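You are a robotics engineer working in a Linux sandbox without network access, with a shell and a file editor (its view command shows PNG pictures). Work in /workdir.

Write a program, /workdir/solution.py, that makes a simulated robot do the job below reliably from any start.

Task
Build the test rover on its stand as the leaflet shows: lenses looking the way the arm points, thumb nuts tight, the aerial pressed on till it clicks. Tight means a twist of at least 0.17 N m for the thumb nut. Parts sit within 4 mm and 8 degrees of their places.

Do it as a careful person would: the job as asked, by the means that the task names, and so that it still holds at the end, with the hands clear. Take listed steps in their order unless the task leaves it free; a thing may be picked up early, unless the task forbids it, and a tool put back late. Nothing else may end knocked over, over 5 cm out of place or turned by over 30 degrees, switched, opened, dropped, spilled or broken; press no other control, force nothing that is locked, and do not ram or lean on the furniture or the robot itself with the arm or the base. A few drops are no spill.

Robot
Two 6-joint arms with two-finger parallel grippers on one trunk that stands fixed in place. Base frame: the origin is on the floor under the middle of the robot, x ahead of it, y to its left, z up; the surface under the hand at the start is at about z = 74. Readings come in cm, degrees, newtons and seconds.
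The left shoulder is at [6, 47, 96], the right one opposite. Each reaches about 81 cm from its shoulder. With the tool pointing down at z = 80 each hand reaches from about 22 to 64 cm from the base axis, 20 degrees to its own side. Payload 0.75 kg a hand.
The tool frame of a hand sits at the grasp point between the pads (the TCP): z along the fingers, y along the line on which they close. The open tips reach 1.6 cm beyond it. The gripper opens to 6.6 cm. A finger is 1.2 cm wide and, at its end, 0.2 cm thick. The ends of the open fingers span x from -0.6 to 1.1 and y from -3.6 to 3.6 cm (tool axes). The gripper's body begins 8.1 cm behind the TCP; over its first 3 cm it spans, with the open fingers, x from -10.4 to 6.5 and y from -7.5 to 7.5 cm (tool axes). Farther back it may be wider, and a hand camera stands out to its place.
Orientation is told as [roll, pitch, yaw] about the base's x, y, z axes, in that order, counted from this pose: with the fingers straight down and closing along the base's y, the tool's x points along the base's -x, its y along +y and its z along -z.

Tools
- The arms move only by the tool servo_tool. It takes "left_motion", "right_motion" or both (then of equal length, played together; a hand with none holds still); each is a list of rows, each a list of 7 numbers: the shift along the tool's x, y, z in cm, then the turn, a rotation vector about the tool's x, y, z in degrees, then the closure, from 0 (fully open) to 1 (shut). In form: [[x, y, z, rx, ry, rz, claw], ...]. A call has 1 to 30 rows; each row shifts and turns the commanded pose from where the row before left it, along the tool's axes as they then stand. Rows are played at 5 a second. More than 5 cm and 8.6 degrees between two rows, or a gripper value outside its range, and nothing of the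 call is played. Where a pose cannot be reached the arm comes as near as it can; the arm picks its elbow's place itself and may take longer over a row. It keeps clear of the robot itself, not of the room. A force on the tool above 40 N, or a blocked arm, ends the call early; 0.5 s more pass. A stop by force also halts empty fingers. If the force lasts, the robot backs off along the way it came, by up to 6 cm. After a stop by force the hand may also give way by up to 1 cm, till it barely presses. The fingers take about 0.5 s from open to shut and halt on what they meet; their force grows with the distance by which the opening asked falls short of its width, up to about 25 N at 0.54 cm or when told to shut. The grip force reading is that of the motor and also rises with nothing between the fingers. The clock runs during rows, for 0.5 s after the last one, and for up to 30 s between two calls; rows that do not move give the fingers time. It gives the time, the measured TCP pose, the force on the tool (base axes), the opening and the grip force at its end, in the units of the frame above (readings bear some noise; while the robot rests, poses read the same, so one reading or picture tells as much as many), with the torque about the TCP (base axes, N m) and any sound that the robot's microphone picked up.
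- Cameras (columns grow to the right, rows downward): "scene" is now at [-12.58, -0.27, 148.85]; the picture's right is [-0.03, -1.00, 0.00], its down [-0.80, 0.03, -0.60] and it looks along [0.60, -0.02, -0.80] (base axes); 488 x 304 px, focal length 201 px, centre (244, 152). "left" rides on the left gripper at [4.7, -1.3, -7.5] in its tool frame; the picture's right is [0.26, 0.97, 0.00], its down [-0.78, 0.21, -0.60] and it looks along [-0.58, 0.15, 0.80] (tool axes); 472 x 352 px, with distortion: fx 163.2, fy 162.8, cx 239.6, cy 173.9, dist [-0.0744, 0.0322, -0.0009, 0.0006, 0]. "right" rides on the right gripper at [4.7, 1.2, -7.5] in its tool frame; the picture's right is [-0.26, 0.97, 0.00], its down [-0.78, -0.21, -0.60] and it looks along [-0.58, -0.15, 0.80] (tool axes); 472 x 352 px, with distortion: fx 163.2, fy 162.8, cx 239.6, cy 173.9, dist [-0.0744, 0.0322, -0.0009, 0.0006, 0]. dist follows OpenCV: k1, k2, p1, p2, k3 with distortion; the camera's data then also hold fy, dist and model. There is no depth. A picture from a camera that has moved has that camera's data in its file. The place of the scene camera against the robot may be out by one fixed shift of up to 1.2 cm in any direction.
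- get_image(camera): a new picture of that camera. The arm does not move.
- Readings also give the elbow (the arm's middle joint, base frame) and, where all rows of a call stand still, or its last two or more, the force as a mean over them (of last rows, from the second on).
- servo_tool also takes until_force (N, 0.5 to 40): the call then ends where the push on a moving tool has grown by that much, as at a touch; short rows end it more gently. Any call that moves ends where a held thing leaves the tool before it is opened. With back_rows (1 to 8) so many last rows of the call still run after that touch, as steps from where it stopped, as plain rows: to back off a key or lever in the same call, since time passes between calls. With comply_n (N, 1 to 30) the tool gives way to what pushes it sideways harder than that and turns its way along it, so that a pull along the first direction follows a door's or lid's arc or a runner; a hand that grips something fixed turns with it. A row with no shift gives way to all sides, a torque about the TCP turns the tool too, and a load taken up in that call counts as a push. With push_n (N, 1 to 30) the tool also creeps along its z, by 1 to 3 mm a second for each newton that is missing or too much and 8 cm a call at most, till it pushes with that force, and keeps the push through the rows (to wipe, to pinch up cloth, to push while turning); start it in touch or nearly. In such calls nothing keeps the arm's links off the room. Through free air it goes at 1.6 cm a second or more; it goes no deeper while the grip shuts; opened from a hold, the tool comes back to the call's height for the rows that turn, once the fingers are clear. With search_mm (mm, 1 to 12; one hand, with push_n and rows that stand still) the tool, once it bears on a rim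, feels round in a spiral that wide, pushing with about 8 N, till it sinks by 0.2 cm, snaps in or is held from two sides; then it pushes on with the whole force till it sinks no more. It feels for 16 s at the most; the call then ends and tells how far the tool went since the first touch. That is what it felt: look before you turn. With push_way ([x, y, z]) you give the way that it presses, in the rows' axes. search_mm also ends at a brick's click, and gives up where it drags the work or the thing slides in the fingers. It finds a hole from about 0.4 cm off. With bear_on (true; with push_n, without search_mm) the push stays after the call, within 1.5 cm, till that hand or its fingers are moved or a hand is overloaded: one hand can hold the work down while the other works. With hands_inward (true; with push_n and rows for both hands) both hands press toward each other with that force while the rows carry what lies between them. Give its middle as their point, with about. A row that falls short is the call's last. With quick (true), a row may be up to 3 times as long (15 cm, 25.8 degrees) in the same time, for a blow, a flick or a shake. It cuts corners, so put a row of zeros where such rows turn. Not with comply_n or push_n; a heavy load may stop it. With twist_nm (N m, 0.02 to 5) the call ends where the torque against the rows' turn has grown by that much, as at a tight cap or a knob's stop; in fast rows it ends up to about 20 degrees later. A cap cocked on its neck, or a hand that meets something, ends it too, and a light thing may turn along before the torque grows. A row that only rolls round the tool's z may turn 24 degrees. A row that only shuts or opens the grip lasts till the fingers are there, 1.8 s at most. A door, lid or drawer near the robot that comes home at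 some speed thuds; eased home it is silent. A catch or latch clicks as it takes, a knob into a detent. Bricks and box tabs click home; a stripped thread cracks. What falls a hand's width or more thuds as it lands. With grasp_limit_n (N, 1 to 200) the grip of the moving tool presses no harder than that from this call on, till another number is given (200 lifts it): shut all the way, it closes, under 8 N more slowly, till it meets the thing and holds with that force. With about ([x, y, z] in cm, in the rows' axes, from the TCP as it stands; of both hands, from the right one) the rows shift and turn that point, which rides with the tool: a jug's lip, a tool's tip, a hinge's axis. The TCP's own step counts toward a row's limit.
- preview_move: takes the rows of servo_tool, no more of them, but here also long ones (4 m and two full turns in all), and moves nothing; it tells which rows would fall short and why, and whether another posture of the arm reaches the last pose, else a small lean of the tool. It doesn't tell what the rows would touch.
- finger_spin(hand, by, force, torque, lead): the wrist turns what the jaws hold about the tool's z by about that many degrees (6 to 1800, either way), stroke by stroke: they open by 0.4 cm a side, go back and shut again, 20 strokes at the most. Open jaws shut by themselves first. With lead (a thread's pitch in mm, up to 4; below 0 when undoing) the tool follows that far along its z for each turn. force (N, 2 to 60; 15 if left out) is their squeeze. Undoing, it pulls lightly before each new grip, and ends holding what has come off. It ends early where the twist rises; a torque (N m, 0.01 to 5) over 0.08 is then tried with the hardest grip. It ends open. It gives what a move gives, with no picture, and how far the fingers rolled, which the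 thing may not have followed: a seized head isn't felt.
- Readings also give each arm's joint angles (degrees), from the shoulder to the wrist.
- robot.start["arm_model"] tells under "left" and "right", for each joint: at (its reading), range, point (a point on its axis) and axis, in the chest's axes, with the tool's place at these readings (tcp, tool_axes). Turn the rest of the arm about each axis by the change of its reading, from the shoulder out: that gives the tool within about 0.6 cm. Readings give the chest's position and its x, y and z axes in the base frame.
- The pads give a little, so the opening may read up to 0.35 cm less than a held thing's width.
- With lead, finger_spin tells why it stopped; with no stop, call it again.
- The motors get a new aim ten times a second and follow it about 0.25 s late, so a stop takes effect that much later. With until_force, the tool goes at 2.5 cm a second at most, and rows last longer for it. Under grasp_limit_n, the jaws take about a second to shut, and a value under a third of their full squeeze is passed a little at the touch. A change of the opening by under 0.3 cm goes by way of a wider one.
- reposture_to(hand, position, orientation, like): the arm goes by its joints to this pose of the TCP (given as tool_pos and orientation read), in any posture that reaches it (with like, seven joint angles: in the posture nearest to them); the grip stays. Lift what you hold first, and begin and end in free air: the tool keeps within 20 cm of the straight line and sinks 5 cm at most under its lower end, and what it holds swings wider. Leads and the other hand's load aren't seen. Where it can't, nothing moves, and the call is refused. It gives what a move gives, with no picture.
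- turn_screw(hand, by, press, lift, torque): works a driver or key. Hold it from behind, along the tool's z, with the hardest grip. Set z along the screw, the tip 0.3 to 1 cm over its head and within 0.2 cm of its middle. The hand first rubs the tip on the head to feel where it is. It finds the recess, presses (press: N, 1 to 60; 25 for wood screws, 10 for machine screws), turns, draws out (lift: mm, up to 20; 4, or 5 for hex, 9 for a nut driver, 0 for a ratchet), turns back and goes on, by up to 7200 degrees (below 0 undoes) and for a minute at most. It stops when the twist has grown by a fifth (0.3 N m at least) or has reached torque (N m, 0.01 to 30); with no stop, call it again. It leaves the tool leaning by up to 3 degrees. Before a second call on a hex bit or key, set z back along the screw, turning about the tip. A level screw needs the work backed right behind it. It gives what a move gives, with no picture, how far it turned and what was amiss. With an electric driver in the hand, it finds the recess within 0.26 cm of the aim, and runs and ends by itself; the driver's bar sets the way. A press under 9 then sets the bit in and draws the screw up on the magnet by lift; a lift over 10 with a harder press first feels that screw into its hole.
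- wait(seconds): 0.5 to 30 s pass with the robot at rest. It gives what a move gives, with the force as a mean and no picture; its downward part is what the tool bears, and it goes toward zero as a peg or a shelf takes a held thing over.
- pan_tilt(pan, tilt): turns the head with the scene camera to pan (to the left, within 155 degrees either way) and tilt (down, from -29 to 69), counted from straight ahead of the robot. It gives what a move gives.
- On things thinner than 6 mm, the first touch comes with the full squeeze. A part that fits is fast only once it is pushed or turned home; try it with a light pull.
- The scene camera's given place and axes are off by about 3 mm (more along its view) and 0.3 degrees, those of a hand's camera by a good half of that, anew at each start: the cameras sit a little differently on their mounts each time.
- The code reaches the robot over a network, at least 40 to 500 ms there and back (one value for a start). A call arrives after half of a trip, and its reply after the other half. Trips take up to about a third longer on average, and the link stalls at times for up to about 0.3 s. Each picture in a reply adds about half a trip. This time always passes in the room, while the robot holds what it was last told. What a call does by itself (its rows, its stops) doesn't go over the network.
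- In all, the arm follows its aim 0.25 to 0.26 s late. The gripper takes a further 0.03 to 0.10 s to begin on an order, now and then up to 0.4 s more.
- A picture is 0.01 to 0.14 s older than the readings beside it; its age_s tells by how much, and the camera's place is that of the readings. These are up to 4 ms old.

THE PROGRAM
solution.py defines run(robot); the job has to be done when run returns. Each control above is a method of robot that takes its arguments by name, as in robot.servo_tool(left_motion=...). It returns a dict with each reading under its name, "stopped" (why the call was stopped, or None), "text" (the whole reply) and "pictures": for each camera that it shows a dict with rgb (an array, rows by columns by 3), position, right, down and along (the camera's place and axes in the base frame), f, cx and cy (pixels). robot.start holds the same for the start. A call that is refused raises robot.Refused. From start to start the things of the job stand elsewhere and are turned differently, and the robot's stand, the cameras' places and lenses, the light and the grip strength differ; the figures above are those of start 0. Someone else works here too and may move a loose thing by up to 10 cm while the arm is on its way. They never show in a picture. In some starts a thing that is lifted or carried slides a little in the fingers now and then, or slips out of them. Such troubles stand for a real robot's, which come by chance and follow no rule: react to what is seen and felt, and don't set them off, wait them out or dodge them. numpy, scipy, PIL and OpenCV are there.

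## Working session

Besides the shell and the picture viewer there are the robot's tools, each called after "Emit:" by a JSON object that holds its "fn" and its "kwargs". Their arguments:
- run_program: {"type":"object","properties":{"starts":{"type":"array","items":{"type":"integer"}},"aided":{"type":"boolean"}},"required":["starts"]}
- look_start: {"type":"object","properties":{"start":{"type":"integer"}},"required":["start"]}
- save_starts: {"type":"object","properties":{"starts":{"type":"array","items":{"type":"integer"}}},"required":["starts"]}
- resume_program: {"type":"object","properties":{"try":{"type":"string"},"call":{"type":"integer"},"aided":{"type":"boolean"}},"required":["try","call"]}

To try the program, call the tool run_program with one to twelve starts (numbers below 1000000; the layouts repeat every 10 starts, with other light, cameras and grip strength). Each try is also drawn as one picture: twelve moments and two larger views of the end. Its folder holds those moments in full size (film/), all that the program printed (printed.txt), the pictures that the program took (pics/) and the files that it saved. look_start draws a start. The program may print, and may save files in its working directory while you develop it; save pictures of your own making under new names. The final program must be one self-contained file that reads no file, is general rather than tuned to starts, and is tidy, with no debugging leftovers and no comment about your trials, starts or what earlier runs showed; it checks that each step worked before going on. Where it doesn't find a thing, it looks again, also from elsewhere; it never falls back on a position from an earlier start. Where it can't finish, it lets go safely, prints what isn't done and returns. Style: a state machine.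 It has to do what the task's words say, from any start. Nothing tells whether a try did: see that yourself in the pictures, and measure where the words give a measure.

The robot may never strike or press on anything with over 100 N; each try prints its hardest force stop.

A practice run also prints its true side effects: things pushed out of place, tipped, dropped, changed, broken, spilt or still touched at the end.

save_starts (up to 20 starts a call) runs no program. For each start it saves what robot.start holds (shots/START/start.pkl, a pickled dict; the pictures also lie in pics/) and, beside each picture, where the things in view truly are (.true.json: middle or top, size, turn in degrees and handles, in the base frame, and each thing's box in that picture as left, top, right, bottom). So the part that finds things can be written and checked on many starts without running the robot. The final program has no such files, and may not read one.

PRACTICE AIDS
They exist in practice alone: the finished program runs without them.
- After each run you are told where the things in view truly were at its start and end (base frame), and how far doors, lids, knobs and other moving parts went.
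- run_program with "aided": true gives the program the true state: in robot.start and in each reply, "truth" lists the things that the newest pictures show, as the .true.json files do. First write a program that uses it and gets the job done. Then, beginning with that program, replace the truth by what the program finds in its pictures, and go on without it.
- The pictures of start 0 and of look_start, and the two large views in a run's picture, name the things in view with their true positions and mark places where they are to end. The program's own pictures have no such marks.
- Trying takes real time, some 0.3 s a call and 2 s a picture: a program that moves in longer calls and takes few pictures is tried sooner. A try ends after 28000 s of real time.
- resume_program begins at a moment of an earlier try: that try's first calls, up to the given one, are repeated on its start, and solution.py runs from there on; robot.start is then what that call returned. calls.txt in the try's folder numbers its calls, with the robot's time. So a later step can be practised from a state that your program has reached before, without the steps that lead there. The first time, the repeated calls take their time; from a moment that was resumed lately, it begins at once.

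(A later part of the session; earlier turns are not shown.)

```bash
cd /workdir; cat src/70_plan.py src/55_parts.py
```

```text
# ---------------------------------------------------------------- planning

STAND_OFF, HOVER = 6, 2.2
HERE, SEAT, REST, AIR = range(4)
Station = namedtuple("Station", "role pose cost")
# One hand takes the part with this grip and opening, and brings it to the station.
Stage = namedtuple("Stage", "arm grip width station")


class Trouble(Exception):
    """A step did not work."""


def lift_for(world, part, pose):
    """How far a part has to go up from a pose till it is clear of all else."""
    heights = np.arange(max(part.kind.depth + HOVER, 3), 9)
    points = carry(frame(position=np.outer(heights, EZ)) @ pose, part.shape.hull)
    return heights[(clearance(world.obstacles(part), points, 0, 1.5) - 0.1 * heights).argmax()]


def hand_gaps(bodies, tools, widths, enough=1):
    centres = hand_balls(0)[:, :3] + np.multiply.outer(widths, (hand_balls(1) - hand_balls(0))[:, :3])
    return clearance(bodies, carry(tools, centres), hand_balls(0)[:, 3], enough)


def crowding(gaps, least=0.05):
    return np.where(gaps > least, 4 * np.clip(1 - gaps, 0, 1) ** 3 + 100 * np.maximum(-gaps, 0), np.inf)


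def resting_poses(world, part, least, ghosts=(), lying=False):
    """Poses in which a part can be left on the mat with at least this much room round it."""
    shape, poses, (beds, chances) = part.shape, [], part.shape.beds
    holder = world.holder(part)
    up = -holder.grip[:3, 2] if holder else part.pose[2, :3]
    bed = np.eye(4) if part.kind.stands and not lying else beds[(beds[:, 2, :3] @ up + 2 * chances).argmax()]
    beds = turn(EZ, np.arange(0, 360 / len(part.kind.twins) if bed[2, 2] == 1 else 360, 45)) @ shift(*-carry(bed, shape.middle)[:2]) @ bed
    bodies = world.obstacles(part)[1:] + list(ghosts)
    for y, bed in itertools.product(range(-42, 43, 6), beds):
        spots = frame(position=[(x, y + d, 0) for x in range(-20, 10 if abs(y) > 26 else 3, 2) for d in (-2, 0, 2)]) @ bed
        points = carry(spots, shape.hull)
        room = clearance(bodies, np.concatenate([points, points + 3 * EZ], 1), 0, 5)
        room = np.minimum(room, 3 * np.minimum(points[..., :2] - MAT_SPAN[0], MAT_SPAN[1] - points[..., :2]).min((1, 2)))
        if room.max() > least:
            poses.append(spots[room.argmax()])
    return poses


def vacant(world, part, poses):
    """Those of the poses that no other loose part is near."""
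    others = [other for other in world.loose if other is not part]
    return [twin for pose in poses if clearance(others, carry(pose, part.shape.edges), 0, 1) > 0.5
            for twin in pose @ part.kind.twins]


class Planner:
    """Finds the cheapest way for a part to one of its seats, by way of other grips where need be.

    Between two grips the part stands on the mat or goes from hand to hand. Costs are first
    guessed from reach alone; those along the best way are then worked out, till it stays the best.
    """

    def __init__(self, world, part, seats=(), ghosts=()):
        self.world, self.part, self.holder = world, part, world.holder(part)
        self.bodies, self.ghosts, self.seats = world.obstacles(part), list(ghosts), len(seats)
        self.grips, self.widths, self.grip_costs = part.kind.grips
        for grip in part.shunned:
            unlike = angle_between(self.grips, grip) / 30 + norm(self.grips[:, :3, 3] - grip[:3, 3], axis=1) / 3
            self.grip_costs = self.grip_costs + 4 * np.exp(-unlike ** 2)
        if self.holder:
            self.grips = np.concatenate([self.grips, [self.holder.grip]])
            self.widths, self.grip_costs = np.r_[self.widths, self.holder.width], np.r_[self.grip_costs, np.inf]
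        self.stations, self.costs = [], np.zeros((0, 2, len(self.grips)), np.float32)
        self.checked, self.paired = set(), set()
        self.add([Station(HERE, part.pose, 0)] + [Station(SEAT, seat, 0) for seat in seats])

    def add(self, stations):
        self.stations += stations
        guesses = [[self.guess(arm, station) for arm in self.world.arms] for station in stations]
        self.costs = np.concatenate([self.costs, np.float32(guesses)])

    def guess(self, arm, station):
        tools, costs = station.pose @ self.grips, np.full(len(self.grips), np.inf)
        if station.role == AIR:
            fitting = tools[:, :3, 2] @ unit((self.world.other(arm).root - arm.root)[:3, 3]) > 0.45
            costs[fitting] = 0
        else:
            sight = unit(tools[:, :3, :3] @ arm.mount[:3, 3])[:, 2]
            fitting = (tools[:, 2, 2] < 0.1) & (sight > 0)
            costs[fitting] = (2 * (1 - sight ** 2) + 2 * (1 + tools[:, 2, 2]) + abs(tools[:, 2, 1]))[fitting]
        costs[fitting] += strain(arm.solve(tools[fitting]))
        return costs

    def check(self, index):
        """Works out the costs at a station, with the ways in and out and what stands round it."""
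        station = self.stations[index]
        bodies = self.bodies + (self.ghosts if station.role == SEAT or not self.seats else [])
        lift = 0 if station.role == AIR else lift_for(self.world, self.part, station.pose)
        for arm, costs in zip(self.world.arms, self.costs[index]):
            live = np.flatnonzero(np.isfinite(costs))
            tools, gaps = station.pose @ self.grips[live], np.ones(len(live))
            held = np.isinf(self.grip_costs[live])
            least, joints = np.where(held, -0.3, 0.05), arm.solve(tools)
            for back, up, play in ((0, 0, 0), (0, 0, 1), (STAND_OFF, 0, 1), (0, 1, 0), (2, 0, 1), (4, 0, 1), (0, 0.5, 0)):
                now = np.flatnonzero((gaps > least) & np.isfinite(costs[live]))
                moved = shift(z=up * lift) @ tools[now] @ shift(z=-back)
                openings = np.minimum(self.widths[live[now]] + play * PLAY, WIDE_OPEN)
                gaps[now] = np.minimum(gaps[now], hand_gaps(bodies, moved, openings))
                there = arm.solve(moved)
                swing = abs(there - joints[now]).max(1)
                costs[live[now]] += 0.26 * strain(there) + np.where(swing < 50, 0, np.inf)
            costs[live] += crowding(gaps, least)
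        self.checked.add(index)

    @cached_property
    def pairs(self):
        """The costs of two grips at once."""
        points, ways = np.float32(self.grips[:, :3, 3]), np.float32(self.grips[:, :3, 2])
        facing = ways @ ways.T
        return np.where((cdist(points, points) > 2.5) & (facing < 0.3), 1 + facing, np.float32(np.inf))

    def pair(self, giver):
        own = hand_balls(self.widths[giver] + PLAY)
        for taker in np.flatnonzero(np.isfinite(self.pairs[giver])):
            other = hand_balls(self.widths[taker] + PLAY)
            gaps = cdist(carry(self.grips[giver], own[:, :3]), carry(self.grips[taker], other[:, :3]))
            self.pairs[giver, taker] += crowding((gaps - own[:, 3:] - other[:, 3]).min() / 2.5, 0.3)
        self.paired.add(giver)

    def stopovers(self):
        shape, bodies = self.part.shape, self.bodies
        kind = self.part.kind
        seats = [self.world.seat(job) for job in self.world.open_steps()[0] if job.kind is kind]
        rests = (resting_poses(self.world, self.part, 1.5) if kind.stands
                 else vacant(self.world, self.part, kind.homes + (seats if len(seats) > 1 else [])))
        stations = [Station(REST, pose, 5) for pose in rests]
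        if self.part.pose[2, 2] < 0.7 or self.holder and self.holder.grip[2, 2] > -0.5:
            stations += [Station(REST, pose, 7) for pose in resting_poses(self.world, self.part, 2.5, lying=True)]
        if kind is NUT:
            return stations
        middle = (self.world.arms[0].root + self.world.arms[1].root)[:3, 3] / 2
        for ahead, height, yaw in ((30, 15, 0), (34, 16, 45), (38, 20, 22), (32, 23, 67)):
            for rotation in Rotation.create_group("O").as_matrix():
                pose = (shift(middle[0] + ahead, middle[1], height) @ turn(EZ, yaw) @ turn(EY, yaw / 2)
                        @ frame(rotation) @ shift(*-shape.middle))
                if clearance(bodies, carry(pose, shape.hull), 0, 3) > 2.5:
                    stations.append(Station(AIR, pose, 8 + height / 10))
        return stations

    def regrip(self, held):
        """From the costs of holding the part, those after a regrip, and where each comes from."""
        arrive, found = self.costs + held, []
        spots = np.unique(np.round(carry(self.grips, 0.7 * EZ) / 3), axis=0, return_inverse=True)[1]
        for index, station in enumerate(self.stations):
            if station.role == REST:
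                found.append((index, *np.unravel_index(arrive[index].argmin(), held.shape)))
            for side in (0, 1) if station.role == AIR else ():
                live = np.flatnonzero(np.isfinite(arrive[index, side]))
                live = live[np.argsort(arrive[index, side, live])]
                found += [(index, side, grip) for grip in live[np.sort(np.unique(spots[live], return_index=True)[1])[:4]]]
        after, origins = np.full_like(held, np.inf), np.zeros(held.shape + (3,), int)
        for index, side, grip in found:
            costs = self.costs[index] + (arrive[index, side, grip] + self.stations[index].cost)
            if self.stations[index].role == AIR:
                costs[side], costs[1 - side] = np.inf, costs[1 - side] + self.pairs[grip]
            better = costs < after
            after[better], origins[better] = costs[better], (index, side, grip)
        return after + np.float32(self.grip_costs), origins

    def cheapest(self, regrips):
        """The cost of the best way with so many regrips, and its stations, arms and grips."""
        while True:
            held, trail = self.costs[0] + np.float32(self.grip_costs), []
            if self.holder:
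                held[:], held[self.world.arms.index(self.holder), -1] = np.inf, 0
            for _ in range(regrips):
                held, origins = self.regrip(held)
                trail.append(origins)
            totals = self.costs[1:1 + self.seats] + held
            if np.isinf(totals).all():
                return np.inf, []
            way = [np.add(np.unravel_index(totals.argmin(), totals.shape), (1, 0, 0))]
            for origins in reversed(trail):
                way.insert(0, origins[tuple(way[0][1:])])
            stations = {index for index, _, _ in way} - self.checked
            givers = {grip for index, _, grip in way if self.stations[index].role == AIR} - self.paired
            if not stations and not givers:
                return totals.min(), way
            for index in stations:
                self.check(index)
            for giver in givers:
                self.pair(giver)

    def route(self, most=3):
        """The cost and the stages of the best way."""
        best = np.inf, []
        if not self.holder:
            self.check(0)
        for regrips in range(most + 1):
            if regrips == 1:
                self.add(self.stopovers())
            best = min(best, self.cheapest(regrips), key=lambda found: found[0])
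            if best[0] < 15 * (regrips + 1):
                break
        return best[0], [Stage(self.world.arms[side], self.grips[grip], self.widths[grip], self.stations[index])
                         for index, side, grip in best[1]]


def pick_cost(world, part, pose):
    """The cost of taking a part from a pose when its turn has come."""
    ghosts, planner = world.ghosts_before(part.kind), Planner(world, Part(part.kind, pose))
    gone = [other for other in world.loose if any(other.kind is ghost.kind for ghost in ghosts)]
    planner.bodies = world.obstacles(part, *gone) + ghosts
    planner.check(0)
    return (planner.costs[0] + planner.grip_costs).min()


def in_the_way(world, part):
    """Whether a loose part would hinder the steps before its own, or be shut in by them."""
    gap = clearance(world.ghosts_before(part.kind), carry(part.pose, part.shape.edges), 0, 6)
    return gap < 0.6 or gap < 6 and pick_cost(world, part, part.pose) > 11


def unsteady(world):
    """The legs that balance on the mat. A touch on it topples them; the one nearest its edge comes first."""
    legs = [part for part in world.loose if part.kind is LEG and part.pose[2, 2] > 0.98 and part.pose[2, 3] > 7
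            and not LEG.at_home(part.pose)]
    return sorted(legs, key=lambda leg: min(MAT_SPAN[1] - (leg.centre[0], abs(leg.centre[1]))))


def rake_line(world, nut):
    """A frame just behind a nut at the back of the stand. Its x leads to the nearest place that a hand gets at."""
    x, y, z = nut.centre
    places = [(np.clip(x, 9.5, 10) if z > 0.5 else x, y + side * far) for far in range(4, 32, 3) for side in SIDES]
    to_x, to_y = next((place for place in places if abs(place[1]) < 24
                       and pick_cost(world, nut, shift(place[0] - x, place[1] - y) @ nut.pose) < 8), (10, -22))
    return shift(x, y, max(z - 0.3, 0.3)) @ turn(EZ, np.degrees(np.arctan2(to_y - y, to_x - x))) @ shift(-2.8)


def free_path(world, arm, goal):
    """Joint angles by way of which an arm gets to the goal without touching anything."""
    def shortfall(stops):
        joints = np.vstack([np.linspace(a, b, 3 + int((abs(b - a) / (1.5, 1.5, 2, 4, 4, 8)).sum()))
                            for a, b in zip(stops, stops[1:])])
        gaps = world.room(arm, joints, 2.5)
        gone = np.r_[0, norm(np.diff(arm.balls(joints, True)[0], axis=0), axis=2).mean(1).cumsum()]
        return (np.minimum(np.minimum(gaps[0] + 0.2 * gone, gaps[-1] + 0.2 * (gone[-1] - gone)), 2.5) - gaps).max()

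    start, up = arm.joints, np.array([0, -1, -0.3, 0, 0, 0])
    ways = [[start, goal]] + [[start, start + a * up, goal + b * up, goal] for a, b in sorted(
        itertools.product((3, 7, 12, 20), repeat=2), key=sum)]
    ways += [[start] + [np.clip(end + RANDOM.uniform(0, 15) * up + RANDOM.normal(0, (5, 4, 8, 10, 12, 10)),
                                LOWEST, HIGHEST) for end in (start, goal)] + [goal] for _ in range(60)]
    shortfalls = []
    for way in ways:
        shortfalls.append(shortfall(way))
        if shortfalls[-1] < 0.3:
            break
    if min(shortfalls) > 1.8:
        raise Trouble("no free path")
    return ways[np.argmin(shortfalls)][1:]


def vantage(world, arm, point, distance, before=()):
    """Joint angles from which the hand's camera has a clear sight of a point, away from places before.

    The other arm is taken to make room, unless it holds something, which it may lower.
    """
    directions = unit(EZ + RANDOM.normal(0, (0.4, 0.4, 0), (120, 3)) * RANDOM.choice((1, 3), (120, 1)))
    eyes, rays = point + distance * directions, point + directions[:, None] * np.c_[3:int(distance)]
    other = world.other(arm)
    postures = [other.joints, other.solve(shift(z=-3.5) @ other.tool)] if other.part else [PARKED]
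    others, sizes = other.balls(postures[0])
    hidden = ((clearance(world.obstacles(arm.part, other.part), rays, 0, 1) < 0.5)
              | [(cdist(ray, others) - sizes).min() < 1 for ray in rays])
    costs = 9 * hidden + sum(7 * np.exp(-norm(eyes - eye, axis=1) / 14) for eye in before) + 5 * (1 - directions[:, 2])
    cameras = np.array([shift(*eye) @ inverse(upright(direction)) for eye, direction in zip(eyes, directions)])
    tools = cameras[:, None] @ turn(EZ, range(0, 360, 20)) @ turn(EX, 158) @ inverse(arm.mount)
    joints = arm.solve(tools)
    costs = (costs[:, None] + strain(joints) + abs(joints - arm.joints).max(-1) / 60 + 3 * tools[..., 0, 1] ** 2
             + np.where((tools[..., 2, 3] > min(0.55 * distance, distance - 11.5)) & (strain(joints) < 3), 0, np.inf)).ravel()
    margin = 2.5 if arm.part else 2.8 + (WIDE_OPEN - arm.width) / 2
    for goal in joints.reshape(-1, 6)[np.argsort(costs)[:np.isfinite(costs).sum()]]:
        if all(world.room(arm, goal[None], 7, joints)[0] > margin for joints in postures):
            return goal
    return None


def widest_swing(world, nut, opening):
    """The arm, and its tool's poses about the nut, for the best clockwise stroke round the nut's axis."""
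    found = []
    for arm, tilt in itertools.product(world.arms, range(-60, 61, 10)):
        height = -0.1 + 0.85 * np.cos(np.radians(tilt)) + 0.7 * abs(np.sin(np.radians(tilt)))
        grips = shift(z=height) @ turn(EZ, -np.arange(0, 720, 6)) @ turn(EY, 180 + tilt) @ PAD @ shift(z=-0.8)
        tools = shift(*nut.pose[:3, 3]) @ grips
        joints = arm.solve(tools)
        good = ((strain(joints) < 4) & (abs(np.gradient(joints, axis=0)).max(1) < 16)
                & (hand_gaps(world.obstacles(nut), shift(z=0.2) @ tools, opening) > 0.25))
        ends = np.flatnonzero(np.diff(np.r_[0, good, 0])).reshape(-1, 2)
        found += [(min(last - first, 40) - abs(tilt) / 8, arm, grips[first:last][:46]) for first, last in ends]
    merit, arm, grips = max(found, key=lambda swing: swing[0], default=(0, None, ()))
    if len(grips) < 5:
        raise Trouble("no room to turn the nut")
    return arm, grips


# ---------------------------------------------------------------- the parts and the leaflet's steps

# A place where two fingers can hold a part: its middle, the line of closing, its width and a cost.
Hold = namedtuple("Hold", "point line width cost")
PAD = shift(-0.3, 0, 0)
PLAY = 1.1
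# The cost of a hold with the very tips, for where there is no room for any other.
LAST_RESORT = 5.5


def across(line, width, points, cost=0):
    return [Hold(np.array(point, float), line, width, cost) for point in points]


def around(width, points, cost=0, step=15, slant=0):
    lines = (turn(EZ, np.arange(0, 360 if slant else 180, step)) @ turn(EY, slant))[:, :3, 0]
    return [hold for line in lines for hold in across(line, width, points, cost)]


class Kind:
    """A kind of part: how it can be held, the turn that leaves it the same, and how deep it goes in.

    It may stand safely on the mat, have holders, or stay proud of its place till it is driven home.
    """

    def __init__(self, name, solids, holds, same_after, depth, stands=False, homes=(), proud=0):
        self.name, self.shape, self.holds = name, Shape(solids), holds
        self.twins, self.round = turn(EZ, np.arange(0, 360, same_after)), same_after < 90
        self.thinnest = min(hold.width for hold in holds)
        self.depth, self.stands, self.homes, self.proud = depth, stands, list(homes), proud

    def at_home(self, pose):
        return any(norm((home - pose)[:3, 3]) < 0.5 and pose[2, 2] > 0.99 for home in self.homes)

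    @cached_property
    def grips(self):
        """Poses of the tool in the part's frame, with the widths and costs of these grips."""
        poses, widths, costs, alone = [], [], [], [Body(self.name, self.shape, np.eye(4))]

        def touches(tools, width):
            balls = hand_balls(width)
            return clearance(alone, carry(tools, balls[:, :3]), balls[:, 3] * 1.1, 0.5) < 0.05

        for hold, (depth, cost) in itertools.product(self.holds, ((0.2, 0), (0.7, 0.5), (1.2, 1.5))):
            if hold.cost == LAST_RESORT and depth < 1:
                continue
            tilts = np.arange(0, 360, 7.5 if len(self.holds) <= 12 or hold.cost in (0, LAST_RESORT) else 15)
            closing = frame(position=hold.point) @ inverse(upright(hold.line)) @ turn(EX, (90, -90))
            tools = (closing[:, None] @ turn(EY, tilts) @ PAD @ shift(z=-depth)).reshape(-1, 4, 4)
            tools = tools[~touches(tools, hold.width + 0.4)]
            errors = frame(position=[(0.45, 0, 0.2), (-0.35, 0, 0.2)])[:, None]
            tight = touches(tools @ errors, hold.width + 0.4).any(0) | touches(tools, hold.width + PLAY + 0.4)
            poses += list(tools)
            widths += [hold.width] * len(tools)
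            costs += list(hold.cost + cost + 3 * tight)
        return np.array(poses), np.array(widths), np.array(costs, float)


class Part(Body):
    def __init__(self, kind, pose):
        super().__init__(kind.name, kind.shape, pose)
        self.kind, self.job, self.fast, self.shunned = kind, None, not kind.proud, []
        self.misses = self.moves = self.pushes = 0
        self.proven = self.reviewed = False


CHASSIS = Kind("chassis", chassis_model(),
               across(EY, 0.3, [(x, y * 4.85, 3.3) for x in (-2.6, 2.6) for y in SIDES])
               + across(EX, 0.3, [(x * 9.85, y * 2.7, 3.3) for x in SIDES for y in SIDES], 4), 360, 1.1, True)
LEG = Kind("wheel leg", leg_model(),
           around(2.15, [(0, -3.9, 1.1)]) + across(EY, 2.15, [(0, -3.9, 1.55)], 2.5) + across(EZ, 2.7, [(0, -4.1, 0.5)], 2)
           + across(EY, 2.7, [(1.6 * x, -3.9, 1.6 * z - 4.8) for x, z, _ in turn(EZ, range(0, 360, 45))[:, :3, 0]], 3),
           360, 2.0, homes=[shift(4 + 0.8 * x, y, 8.27) @ turn(EZ, 90 * x) for x in SIDES for y in (24, 32, 40)])
BATTERY = Kind("battery", battery_model(),
               across(EY, 3.6, [(0, 0, 1.9)]) + across(EY, 3.6, [(x * 1.9, 0, 2.3) for x in (-1, 0, 1)], 1.5)
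               + across(EZ, 2.9, [(x * 1.9, 0, 1.43) for x in (-1, 0, 1)], 2), 180, 0.7, True)
COMPUTER = Kind("computer", computer_model(),
                across(EY, 4.2, [(0, 0, 1.5)]) + across(EX, 5.2, [(0, 0, 1.5)], 1)
                + across(EY, 4.2, [(x * 1.5, 0, 1.9) for x in (-1, 0, 1)], 1.5) + across(EX, 5.2, [(0, 0, 1.9)], 2)
                + across(EZ, 2.9, [(0, 0, 1.43)], 2), 180, 0.7, True)
CORER = Kind("coring arm", arm_model(),
             around(1.8, [(0, -2.1, 1.2)]) + around(1.8, [(0, -6, 1)], 3, 30)
             + across(EZ, 2.85, [(0, -2.1, 0.83)], 1) + across(EX, 1.3, [(0, -0.3, 0.3)], 4)
             + across(EZ, 0.93, [(0, -4.07, 1.28)], 1) + across(EY, 0.96, [(0, 0, -1.45)], 2)
             + across(EZ, 2.44, [(0, 0, -0.69)], 4), 360, 1.9,
             homes=shift(-17, -14, 3.14) @ turn(EZ, range(0, 360, 90)))
DECK = Kind("deck", deck_model(),
            across(EX, 2.65, [(0, 0, 1.4)]) + across(EY, 2.3, [(0, 0, 1.4)])
            + across(EZ, 0.35, [(x * 3.6, y * 5.7, 0.19) for x in SIDES for y in SIDES], 6), 360, 1.9, True)
NUT = Kind("thumb nut", nut_model(), around(2.45, [(0, 0, 1.2)]) + around(2.45, [(0, 0, 1.45)], 2)
           + around(2.5, [(0, 0, 1.45)], LAST_RESORT, slant=15) + across(EZ, 1.8, [(0, 0, 0.9)], 5),
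           30, 0.95, True, proud=0.46)
WING = Kind("solar wing", wing_model(),
            across(EX, 3, [(0, 0, 0.9)]) + across(EY, 2.1, [(0, 0, 1.1)], 1)
            + across(EZ, 0.2, [(x * 5.1, y, 0.36) for x in SIDES for y in (-2.3, -4)] + [(0, -6, 0.36)], 5),
            360, 1.4,
            homes=[shift(0.38 * x - 5.3, y, 1.65) @ turn(EZ, 90 * x) for x in SIDES for y in (-24.5, -39)])
MAST = Kind("mast", mast_model(),
            around(1.4, [(0, 0, 4.6)], 0, 30) + around(1.4, [(0, 0, 8.4)], 1, 30)
            + around(1.8, [(0, 0, 10.1)], 3, 45), 90, 1.75, homes=[shift(-17, 16)])
WHIP = Kind("red aerial", whip_model(),
            around(1.55, [(0, 0, 1.1)]) + around(0.4, [(0, 0, 4.5)], 6, 30), 30, 0.65, homes=[shift(-17, -8)], proud=0.25)
DISH = Kind("dish", dish_model(), around(1.35, [(0, 0, 2.5)]) + around(5, [(0, 0, 4.3)], 2, 30), 30, 1.3,
            homes=[shift(-17, -1)])
HEAD = Kind("camera head", head_model(),
            across(EX, 2.8, [(0, 0, 2.7)], 1) + across(EY, 5.4, [(0, 0, 2.3)])
            + across(EX, 3.6, [(0.4, y * 1.7, 2.3) for y in SIDES], 2)
            + across(EZ, 2, [(0, y * 2, 2.26) for y in SIDES], 3), 360, 1.2, True)

# A part's place: the kind of part that it goes onto (none for the stand), and its pose on that.
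Job = namedtuple("Job", "kind onto x y z yaw")
LEAFLET = [
    [Job(CHASSIS, None, *STAND_AT, 4.5, -90)],
    [Job(LEG, CHASSIS, x, y * 5.53, 3.88, 90 + 90 * y) for x in (-7.8, 0, 7.8) for y in SIDES],
    [Job(BATTERY, CHASSIS, -4, 0, 0.4, 0), Job(COMPUTER, CHASSIS, 3.8, 0, 0.4, 0)],
    [Job(CORER, CHASSIS, 10.53, 0, 3.88, 90)],
    [Job(DECK, CHASSIS, 0, 0, 4.49, 0)],
    [Job(NUT, CHASSIS, x * 8.6, 0, 4.87, 0) for x in SIDES],
    [Job(WING, DECK, 0, y * 5.38, 1.78, 90 + 90 * y) for y in SIDES],
    [Job(MAST, DECK, 4.68, -3, 0.4, 0), Job(WHIP, DECK, -4.5, -3.4, 0.4, 0), Job(DISH, DECK, -4.5, 3.02, 0.4, 0)],
    [Job(HEAD, MAST, 0, 0, 10.4, 0)]]
```

```bash
cd /workdir; cat src/60_world.py; cd dev; cat see.py | head -40
```

```text
# ---------------------------------------------------------------- what the robot believes

RESTING = spread((0.4, 0.4, 2), (0.15, 0.15, 0.07))
PER_PICTURE = spread(0.15, 0.015)
NUDGED = spread((0.3, 0.3, 0.7), (0.1, 0.1, 0.02))
SHOVED = spread((0.01, 0.01, 2), (0.6, 0.6, 0.01))


class World:
    """The poses of the parts and the errors of the arms, with their joint doubt (a Kalman filter)."""

    # What is tried where a picture fits badly: more doubt of the arm, a shove of the stand or of the mat; its price.
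    SURPRISES = ((0, 0, 0, 0), (0.05, 0, 0, 0.06), (0, 1, 0, 0.07), (0, 0, 1, 0.12), (0.3, 0, 0, 0.14),
                 (0.02, 0, 6, 0.17), (1, 0, 0, 0.18))

    def __init__(self, arms, base=np.eye(4)):
        self.fixed = [Body(model.__name__, Shape(model()), np.eye(4))
                      for model in (table_model, stand_model, rack_model, holders_model)]
        self.beyond = [Body("beyond", Shape([solid], 5), np.eye(4)) for solid in keep_out(base)]
        self.stand, self.arms, self.parts, self.slots, self.doubt = self.fixed[1], arms, [], {}, np.zeros((0, 0))
        self.restart(self.stand, SHOVED / 400)
        for arm in arms:
            self.restart(arm, arm.DOUBT)

    def restart(self, thing, doubt):
        """Gives a thing a doubt that is not bound up with that of others."""
        if thing not in self.slots:
            self.slots[thing] = slice(len(self.doubt), len(self.doubt) + len(doubt))
            self.doubt = block_diag(self.doubt, doubt)
        slot = self.slots[thing]
        self.doubt[slot], self.doubt[:, slot] = 0, 0
        self.doubt[slot, slot] = doubt

    def add(self, part, doubt):
        self.parts.append(part)
        self.restart(part, doubt)

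    def remove(self, part):
        gone = self.slots.pop(part)
        self.parts.remove(part)
        self.doubt = np.delete(np.delete(self.doubt, gone, 0), gone, 1)
        for thing, slot in self.slots.items():
            if slot.start > gone.start:
                self.slots[thing] = slice(slot.start - 6, slot.stop - 6)

    def lacks(self, kind):
        return sum(job.kind is kind for step in LEAFLET for job in step) - sum(part.kind is kind for part in self.parts)

    @property
    def missing(self):
        return sum(map(len, LEAFLET)) - len(self.parts)

    @property
    def fitted(self):
        return sorted((part for part in self.parts if part.job), key=lambda part: part.kind is not CHASSIS)

    @property
    def loose(self):
        return [part for part in self.parts if not part.job]

    def open_steps(self):
        done = [part.job for part in self.fitted if part.fast]
        return list(filter(None, ([job for job in step if job not in done] for step in LEAFLET)))

    def open_jobs(self, kind=None):
        return [job for step in self.open_steps() for job in step if kind in (None, job.kind)]

    def seat(self, job):
        """The pose that a job's part is to have."""
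        if job is None:
            return self.stand.pose
        under = next((other for step in LEAFLET for other in step if other.kind is job.onto), None)
        base = self.seat(under)
        for poses in (part.pose @ part.kind.twins for part in self.fitted if part.job == under):
            base = poses[angle_between(poses, base).argmin()]
        return base @ shift(job.x, job.y, job.z) @ turn(EZ, job.yaw)

    def nearest_seat(self, job, pose):
        seats = self.seat(job) @ job.kind.twins
        if job.kind.round:
            local = inverse(seats[0]) @ pose
            return seats[0] @ turn(EZ, np.degrees(np.arctan2(local[1, 0], local[0, 0])))
        return seats[angle_between(seats, pose).argmin()]

    def sits(self, part, job):
        seat = self.nearest_seat(job, part.pose)
        off = (part.pose - seat)[:3, 3]
        off[2] -= np.clip(off[2], -0.2, 0 if part.fast else part.kind.proud)
        return norm(off) < 0.3 and angle_between(part.pose, seat) < 6.5

    def ghost(self, job):
        return Part(job.kind, self.seat(job))

    def ghosts_before(self, kind):
        """What has yet to go onto the rover before it is this kind's turn."""
        steps = itertools.takewhile(lambda step: all(job.kind is not kind for job in step), self.open_steps())
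        return [self.ghost(job) for step in steps for job in step]

    def together(self, bodies, doubt, pivot=None):
        """The joint doubt that comes of one motion of all these bodies or arms."""
        gearing, pivot = np.zeros((len(self.doubt), 6)), bodies[0].centre if pivot is None else pivot
        for body in bodies:
            rows = gearing[self.slots[body]]
            rows, centre = (rows[12:18], body.root[:3, 3]) if body in self.arms else (rows, body.centre)
            rows[:], rows[3:, :3] = np.eye(6), skew(pivot - centre)
        return gearing @ doubt @ gearing.T

    def loosen(self, bodies, doubt, pivot=None):
        if bodies:
            self.doubt += self.together(bodies, doubt, pivot)

    def nudge(self, share=1.0):
        """Allows for a touch on the rover. The mast has play in its socket."""
        self.loosen(self.fitted, share * NUDGED)
        for part in self.fitted:
            if part.kind is MAST:
                self.loosen([part], spread((1.2, 1.2, 1), 0.01), part.pose[:3, 3] + EZ)

    def holder(self, part):
        return next((arm for arm in self.arms if part and arm.part is part), None)

    def other(self, arm):
        return self.arms[arm is self.arms[0]]

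    def obstacles(self, *without):
        return self.fixed + self.beyond + [part for part in self.parts if part not in without]

    def room(self, arm, joints, enough, other_at=None):
        """The least gap round an arm and its load, for each set of joint angles."""
        other, (centres, radii) = self.other(arm), arm.balls(joints, True)
        others, sizes = other.balls(other.joints if other_at is None else other_at)
        gaps = clearance(self.obstacles(arm.part), centres, radii, enough)
        for n in np.flatnonzero(cdist(centres[:, 0], others).min(1) < 35):
            gaps[n] = min(gaps[n], (cdist(centres[n], others) - sizes - radii[:, None]).min())
        return gaps

    def follow_hands(self):
        for arm in self.arms:
            if arm.part:
                arm.part.pose = arm.tool @ inverse(arm.grip)

    def forget_drift(self, arm):
        kept = np.exp(-0.02 - abs(arm.joints - arm.seen_at).max() / 60)
        slot = slice(self.slots[arm].stop - 6, self.slots[arm].stop)
        arm.errors[-1] *= kept
        self.doubt[slot] *= kept
        self.doubt[:, slot] *= kept
        self.doubt[slot, slot] += (1 - kept ** 2) * arm.DRIFT
        arm.seen_at = arm.joints

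    def view_from(self, arm, picture):
        arm.read_picture(picture)
        for each in self.arms:
            self.forget_drift(each)
        self.follow_hands()
        _, tool, camera = arm.frames(arm.joints)
        view, other = View(picture, camera), self.other(arm)
        view.hide_balls(*other.balls(other.joints))
        view.hide_fingers(inverse(tool) @ camera, arm.width)
        return view

    def observe(self, arm, view):
        """Learns from a hand's picture. Gives its contour, or None where it fits nowhere."""
        first = Contour(view, self.fixed + self.parts, (), 1, 6)
        parts = [body for body, count in zip(first.bodies, np.bincount(first.owner)) if count > 8 and body in self.slots]
        gearing = np.zeros((6 + 6 * len(parts), len(self.doubt)))
        gearing[:6, self.slots[arm]] = arm.sway(2, view.centre)
        for rows, part in zip(gearing[6:].reshape(-1, 6, len(self.doubt)), parts):
            holder = self.holder(part)
            rows[:, self.slots[part]] = np.kron(np.eye(2), holder.tool[:3, :3] if holder else np.eye(3))
            if holder:
                rows[:, self.slots[holder]] = holder.sway(1, part.centre)
        tries = []
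        for extra, stand, mat, price in self.SURPRISES:
            doubt = (self.doubt + self.together([self.stand] + self.fitted, stand * SHOVED)
                     + self.together(self.arms, mat * SHOVED, np.zeros(3)))
            doubt[self.slots[arm], self.slots[arm]] += extra * arm.DOUBT
            before = gearing @ doubt @ gearing.T + np.kron(np.eye(1 + len(parts)), PER_PICTURE)
            fit = Fit([view] + parts, before)
            contour = fit.run(first)
            tries.append((contour.backing()[0] - price, view.pose, doubt, before, fit, contour))
            fit.undo()
            if tries[-1][0] > 0.65 - price / 3:
                break
        backing, pose, doubt, before, fit, contour = max(tries, key=lambda found: found[0])
        if backing < 0.48:
            return tries[0][-1] if tries[0][0] > 0.4 else None
        gain = doubt @ gearing.T @ fit.stiffness
        doubt -= gain @ (before - fit.doubt) @ gain.T
        view.pose, self.doubt = pose, (doubt + doubt.T) / 2
        self.correct(gain @ fit.twists)
        for part in parts:
            backing, count = contour.backing(part)
            if count > 20 and part is not self.stand:
                part.misses = part.misses + (backing < 0.35) if backing < 0.55 else 0
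        return contour

    def correct(self, change):
        for part in [self.stand] + self.parts:
            holder, twist = self.holder(part), change[self.slots[part]]
            if holder:
                holder.grip = holder.grip @ inverse(screw(twist, carry(inverse(holder.grip), part.shape.middle)))
            else:
                part.pose = screw(twist, part.centre) @ part.pose
        for arm in self.arms:
            arm.errors += change[self.slots[arm]].reshape(5, 6)
        self.follow_hands()
# see.py run ids... [c=half] [d=0] [S=scale] [n=cols] [N=size] [at=x,y,z] [top=rows]
from dv import *
KINDS={k.name:k for k in vars(rover).copy().values() if isinstance(k,Kind)}
def rundir(r): return r if '/' in r else sorted(glob.glob('/workdir/runs/*start'+r[1:]) if r[0]=='s' else glob.glob('/workdir/runs/'+r+'*'))[-1]
W=World([])
def pic(run,i):
    d=load('%s/p%03d.pkl'%(run,i)); v=View(d['pic'],d['pose']); v.d=d
    if 'past' in d: v.open=np.unpackbits(d['past']).reshape(v.open.shape)
    v.hide_fingers(d.get('mount',inverse(d['tool'])@d['pose']),d['width'])
    return v,[Part(KINDS[p[0]],p[1]) for p in d['parts']]
if __name__=='__main__':
    o=dict(a.split('=') for a in sys.argv if '=' in a); a=[a for a in sys.argv[1:] if '=' not in a]; run=rundir(a[0]); ims=[]
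    for i in a[1:]:
        if ':' in i: r,i=i.split(':'); run=rundir(r)
        v,parts=pic(run,int(i)); f=v.d['focus']; crop=None
        if 'c' in o: crop=(eval(o['at']) if 'at' in o else carry(parts[f].pose,eval(o['lp'])) if 'lp' in o else parts[f].centre,float(o['c']),int(o.get('N',400)))
        S=float(o.get('S',1.5)) if not crop else min(8,crop[2]/(2*crop[1]*v.focal/abs(v.project(np.array(crop[0],float))[1])))
        im=overlay(v,W.fixed+parts,S=S,crop=crop,dots=o.get('d')!='0')
        if not crop: im=im[:int(S*int(o.get('top',260)))].copy()
        ims.append(lab(im,i))
    sheet(ims,min(len(ims),int(o.get('n',4 if 'c' in o else 2))))
```

```bash
cd /workdir/dev; ./py see.py 039_start132 1 3 4 5 9 10 top=352 n=2 S=1.4
```

```text
(no output)
```

View /workdir/tmp/a.png

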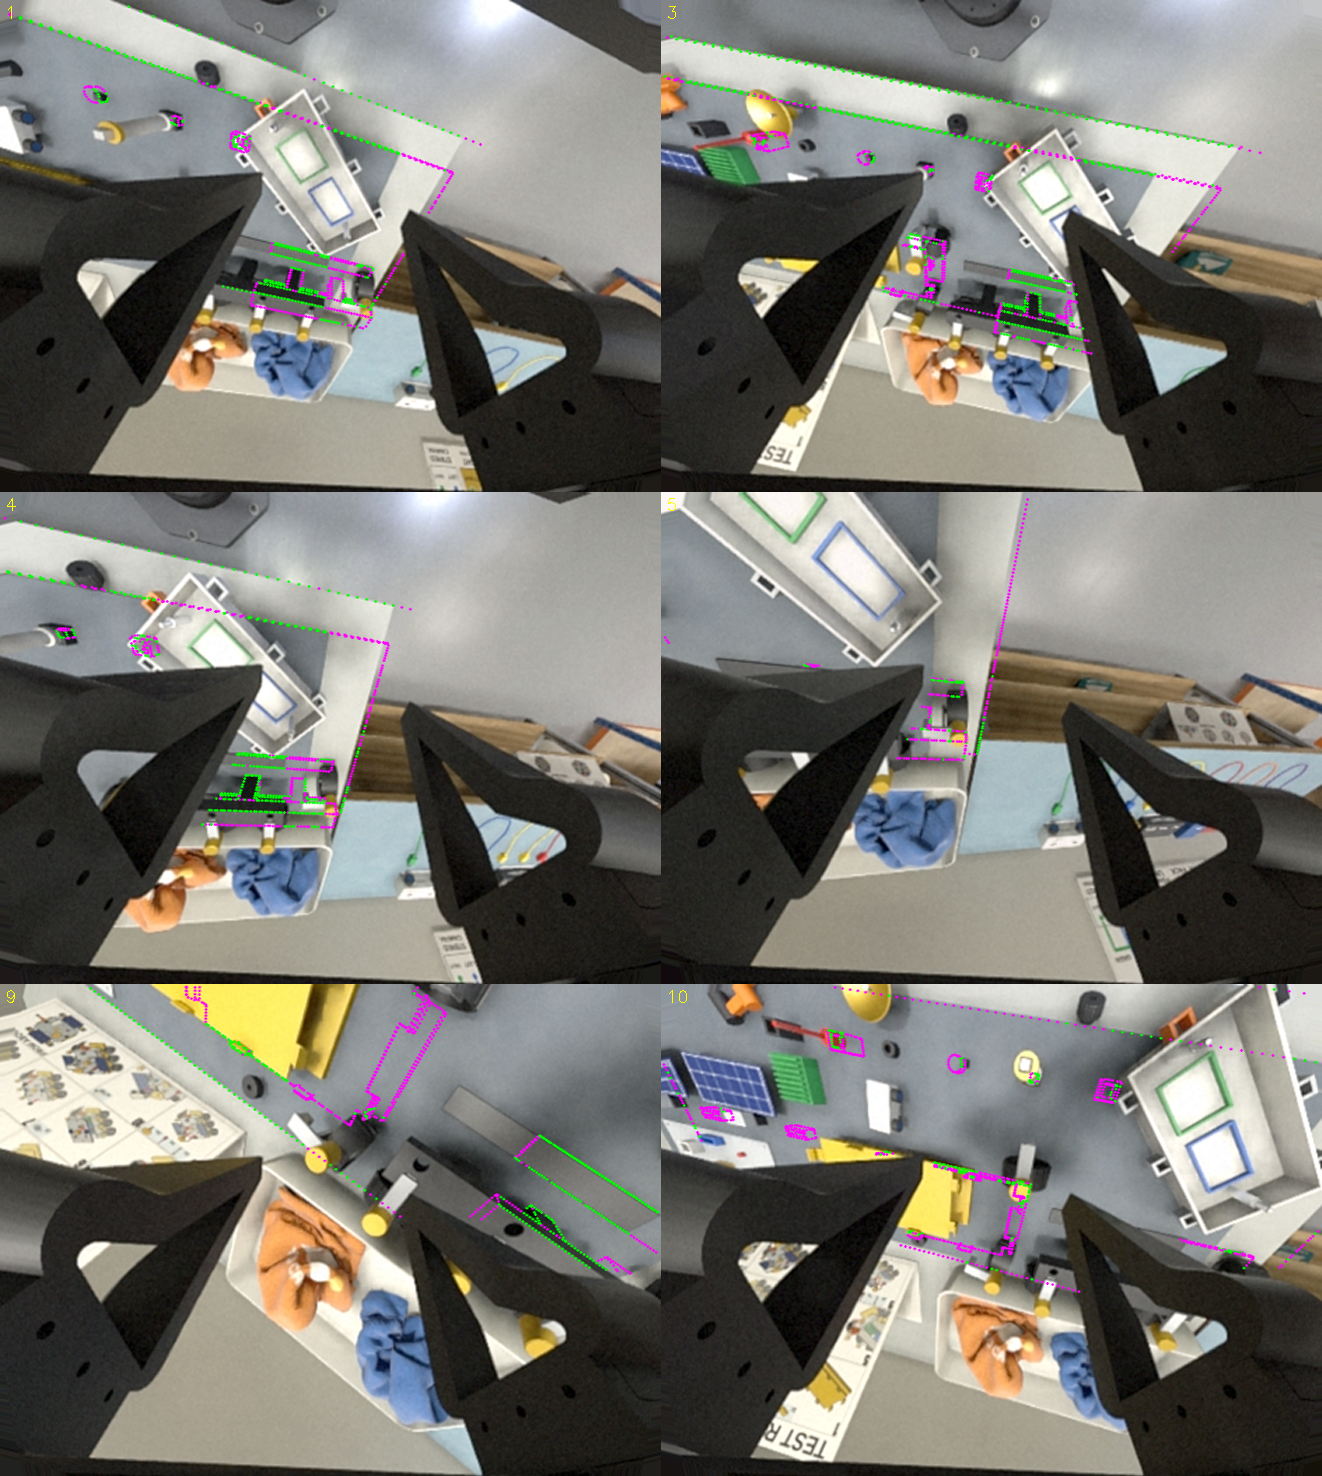

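```bash
cd /workdir; cat src/40_vision.py | sed -n 60,260p
```

```text
        depth = local[..., 2]
        return local[..., :2] / np.maximum(depth, 1e-3)[..., None] * self.focal + self.middle, depth

    def rays(self, pixels):
        flat = (np.asarray(pixels) - self.middle) / self.focal
        return unit(np.concatenate([flat, np.ones_like(flat[..., :1])], -1)) @ self.pose[:3, :3].T

    def pick(self, image, pixels):
        """The image's values at the nearest pixels."""
        pixels = np.clip(pixels + 0.5, 0, self.size - 1).astype(int)
        return image[pixels[..., 1], pixels[..., 0]]

    def shows(self, points, pixels):
        """For each point, which of its pixels are in the picture with no hand in front of the point."""
        shown = self.pick(self.past_fingers, pixels) > 0
        x, y, z = carry(self.mount @ inverse(self.pose), points).T
        for side, covered in self.fingers.items():
            between = np.maximum(side * y, side * self.mount[1, 3]) < self.width / 2 - 0.3
            shown &= (self.pick(covered, pixels) == 0) | (between | (x > np.clip(1.7 - 0.31 * z, 1.2, 3.4)))[:, None]
        return shown


MIX = np.float32([[0.33, 0.34, 0.33], [1, -1, 0], [0.5, 0.5, -1]])


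def tones(rgb):
    """Brightness and two colour differences, in which dark things keep their contrast."""
    return ((np.asarray(rgb, np.float32) + 10) / 265) ** 0.7 @ MIX.T


PAINT_TONES = tones([(128, 128, 128), (100, 110, 122), (175, 176, 172), (195, 195, 190),
                     (185, 187, 190), (42, 42, 43), (205, 165, 45), (205, 178, 45), (220, 110, 45),
                     (170, 35, 35), (45, 135, 60), (50, 90, 175), (35, 45, 105), (90, 75, 55),
                     (78, 77, 78)])


class Contour:
    """The visible model edges of some bodies in a view, and the picture's edges across them."""

    def __init__(self, view, bodies, scenery, reach, spacing=3):
        parts = []
        for n, body in enumerate(bodies):
            points, tangents, lines = body.shape.outline(carry(inverse(body.pose), view.centre))
            parts.append((np.full(len(lines), n), points, carry(body.pose, points),
                          tangents @ body.pose[:3, :3].T, lines + 4096 * n + 2048))
        owner, local, points, tangents, lines = (np.concatenate(p) for p in zip(*parts))
        pixels, depth = view.project(points)
        keep = np.flatnonzero((depth > 1) & view.shows(points, pixels[:, None])[:, 0])
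        along = view.project(points[keep] + 0.01 * tangents[keep])[0] - pixels[keep]
        across = unit(along[:, ::-1] * (1, -1))
        cell = np.where(abs(along[:, 0]) > abs(along[:, 1]), pixels[keep, 0] // spacing,
                        pixels[keep, 1] // spacing + 500) + 1000 * (along.sum(1) > 0)
        first = np.unique(lines[keep] * 2000 + cell, return_index=True)[1]
        keep, across = keep[first], across[first]
        scene = Scene(list(bodies) + [b for b in scenery if b not in bodies], view.centre)
        sight = points[keep] - view.centre
        seen = scene.cast(unit(sight))[0] > norm(sight, axis=1) - 0.06
        keep, across = keep[seen], across[seen]
        self.view, self.bodies, self.across = view, bodies, across
        self.owner, self.local, self.pixels = owner[keep], local[keep], pixels[keep]
        self.lines = np.unique(lines[keep], return_inverse=True)[1]
        self.paints = []
        for beside in (self.pixels - across, self.pixels + across):
            depth, solid = scene.cast(view.rays(beside))
            finger = sum(view.pick(covered, beside) == 2 for covered in view.fingers.values())
            self.paints.append(np.where(finger * (depth > norm(sight[seen], axis=1) + 1), BLACK, scene.paint[solid]))
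        self.dev = [np.concatenate([b.dev[k] for b in bodies])[keep] for k in (0, 1)] if hasattr(bodies[0], "dev") else None  # DEV
        self.steps = np.arange(-reach, reach + 0.1, 0.5)
        self.contrast, self.places = np.zeros(0), self.steps
        self.strength = self._strengths(points[keep]) if len(keep) else np.zeros((0, len(self.steps)))
        self.worth = (0.4 + 0.6 * self.contrast) / (1 + np.bincount(self.lines)[self.lines] / 12)

    def _strengths(self, points):
        """How well each step across each edge looks like the edge that is expected there."""
        steps = np.r_[self.steps[0] - 0.5, self.steps, self.steps[-1] + 0.5]
        spots = (self.pixels[:, None] + steps[:, None] * self.across[:, None]).astype(np.float32)
        aside = (self.across[:, None, ::-1] * (1, -1)).astype(np.float32)
        profile = sum(cv2.remap(self.view.tones, spots + k * aside, None, cv2.INTER_CUBIC)
                      for k in (-1, 0, 1)) / 3
        change = profile[:, 2:] - profile[:, :-2]
        size = norm(change, axis=2)
        expected = PAINT_TONES[self.paints[1]] - PAINT_TONES[self.paints[0]]
        expected[(self.paints[0] == UNKNOWN) | (self.paints[1] == UNKNOWN)] = 0
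        self.contrast = np.minimum(norm(expected, axis=1) / 0.2, 1)
        agreement = np.einsum("nsk,nk->ns", change, unit(expected)) / (size + 1e-6)
        trust = 1 - self.contrast[:, None] * (1 - np.clip(agreement + 0.3, 0.02, 1))
        before, after = np.roll(size, 1, 1), np.roll(size, -1, 1)
        peak = (size > before) & (size >= after) & self.view.shows(points, spots[:, 1:-1])
        peak[:, [0, -1]] = False
        bend = np.minimum(before + after - 2 * size, -1e-6)
        self.places = self.steps + np.where(peak, 0.25 * (before - after) / bend, 0)
        return peak * trust * size ** 2 / (size ** 2 + 0.025 ** 2)

    def gearing(self):
        """The edge points, the pixels that they have moved across, and those they move for a cm."""
        poses = np.array([b.pose for b in self.bodies])[self.owner]
        points = np.einsum("nij,nj->ni", poses[:, :3, :3], self.local) + poses[:, :3, 3]
        pixels, depth = self.view.project(points)
        slant = ((pixels - self.view.middle) * self.across).sum(1)
        pull = np.c_[self.across * self.view.focal, -slant] / np.maximum(depth, 1)[:, None]
        return points, ((pixels - self.pixels) * self.across).sum(1), pull @ self.view.pose[:3, :3].T

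    def match(self, moved, blur):
        """The errors of the edge points in pixels, and their weights."""
        errors = self.places - moved[:, None]
        votes = self.strength * np.exp(-0.5 * (errors / np.reshape(blur, (-1, 1))) ** 2)
        total = votes.sum(1)
        self.support = total / (total + 0.3)
        return (votes * errors).sum(1) / (total + 1e-9), self.support * self.worth

    def backing(self, body=None):
        """The share of a body's clear edges that the picture shows, and the number of their points."""
        clear = self.contrast * (self.owner == self.bodies.index(body) if body else 1)
        return clear @ self.support / (0.75 * clear.sum() + 1e-6), clear.sum()


class Fit:
    """Moves views and bodies, within their joint doubt, till model edges lie on the pictures' edges."""

    def __init__(self, things, doubt):
        self.slots = {thing: slice(6 * n, 6 * n + 6) for n, thing in enumerate(things)}
        self.starts = {thing: (thing.pose, thing.centre) for thing in things}
        self.doubt, self.stiffness, self.twists = doubt, np.linalg.inv(doubt), np.zeros(len(doubt))

    def move(self, change):
        self.twists = self.twists + change
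        for thing, (pose, centre) in self.starts.items():
            thing.pose = screw(self.twists[self.slots[thing]], centre) @ pose

    def undo(self):
        for thing, (pose, _) in self.starts.items():
            thing.pose = pose

    def rows(self, contour):
        """How far each edge point moves across its edge with each twist, and how far it has moved."""
        points, moved, pull = contour.gearing()
        rows = np.zeros((len(points), len(self.twists)))
        movers = [(body, contour.owner == n, 1) for n, body in enumerate(contour.bodies)]
        for thing, own, sign in movers + [(contour.view, slice(None), -1)]:
            if thing in self.slots:
                lever = np.cross(points[own] - thing.centre, pull[own])
                rows[own, self.slots[thing]] = sign * np.hstack([lever, pull[own]])
        return rows, moved

    def scatter(self, rows):
        """The doubt of each edge point, in pixels."""
        return np.sqrt(((rows @ self.doubt) * rows).sum(1))

    def search(self, contour, thing):
        """Tries many poses of one thing, in rounds that close in on the best of them."""
        (rows, moved), slot = self.rows(contour), self.slots[thing]
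        if len(rows) < 8:
            return
        follow = self.doubt[:, slot] @ np.linalg.inv(np.linalg.cholesky(self.doubt[slot, slot])).T
        rows = np.float32(rows @ follow)
        width, tries = np.median(norm(rows, axis=1)), RANDOM.normal(size=(1500, 6))
        for blur in np.maximum(width * np.array([0.4, 0.3, 0.2, 0.15]), 1.2):
            bell = np.exp(-0.5 * (np.subtract.outer(contour.steps, contour.steps) / blur) ** 2)
            merit = np.log(0.2 + np.minimum(contour.strength @ bell, 1)) * contour.worth[:, None]
            steps = np.float32(2 * tries) @ rows.T + np.float32(2 * (moved - contour.steps[0]) + 0.5)
            steps = np.clip(steps, 0, len(bell) - 1).astype(np.int32) + len(bell) * np.arange(len(rows))
            scores = np.float32(merit).take(steps).sum(1) - 0.5 * (tries ** 2).sum(1)
            best = tries[np.argsort(-scores)[:20]]
            tries = np.vstack([best, RANDOM.multivariate_normal(best[:5].mean(0), np.cov(best.T), 400)])
        self.move(follow @ best[:3].mean(0))
        self.doubt = self.doubt - follow @ follow.T * (1 - min(1.5 / width, 1) ** 2)

    def settle(self, contours, shares, finest):
        """Takes a step for each share of the points' doubt, by which their edges are blurred."""
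        scatters = [self.scatter(self.rows(contour)[0]) for contour in contours]
        for share in shares:
            matrix, vector = self.stiffness.copy(), -self.stiffness @ self.twists
            for contour, scatter in zip(contours, scatters):
                rows, moved = self.rows(contour)
                blur = np.hypot(finest, share * np.minimum(scatter, 6))
                errors, weights = contour.match(moved, blur)
                weighted = rows.T * (weights / (0.7 * blur) ** 2)
                matrix += weighted @ rows
                vector += weighted @ errors
            self.doubt = np.linalg.inv(matrix)
            self.move(1.2 * self.doubt @ vector)

    def run(self, first):
        """Fits a view and its bodies from coarse to fine; gives the last contour."""
        view, bodies, (rows, _) = first.view, first.bodies, self.rows(first)
        for thing in self.slots:
            own = slice(None) if thing is view else first.owner == bodies.index(thing)
            width = np.median(np.r_[0, self.scatter(rows[own])])
            if width > 3:
                reach = int(min(2.5 * width, 30))
                self.search(Contour(view, bodies if thing is view else [thing], bodies, reach, 6), thing)
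        self.settle([Contour(view, bodies, (), 7, 5)], (1, 0.7, 0.5, 0.3), 1)
        contour = Contour(view, bodies, (), 3)
        self.settle([contour], (2, 1, 0), 0.7)
        return contour
```

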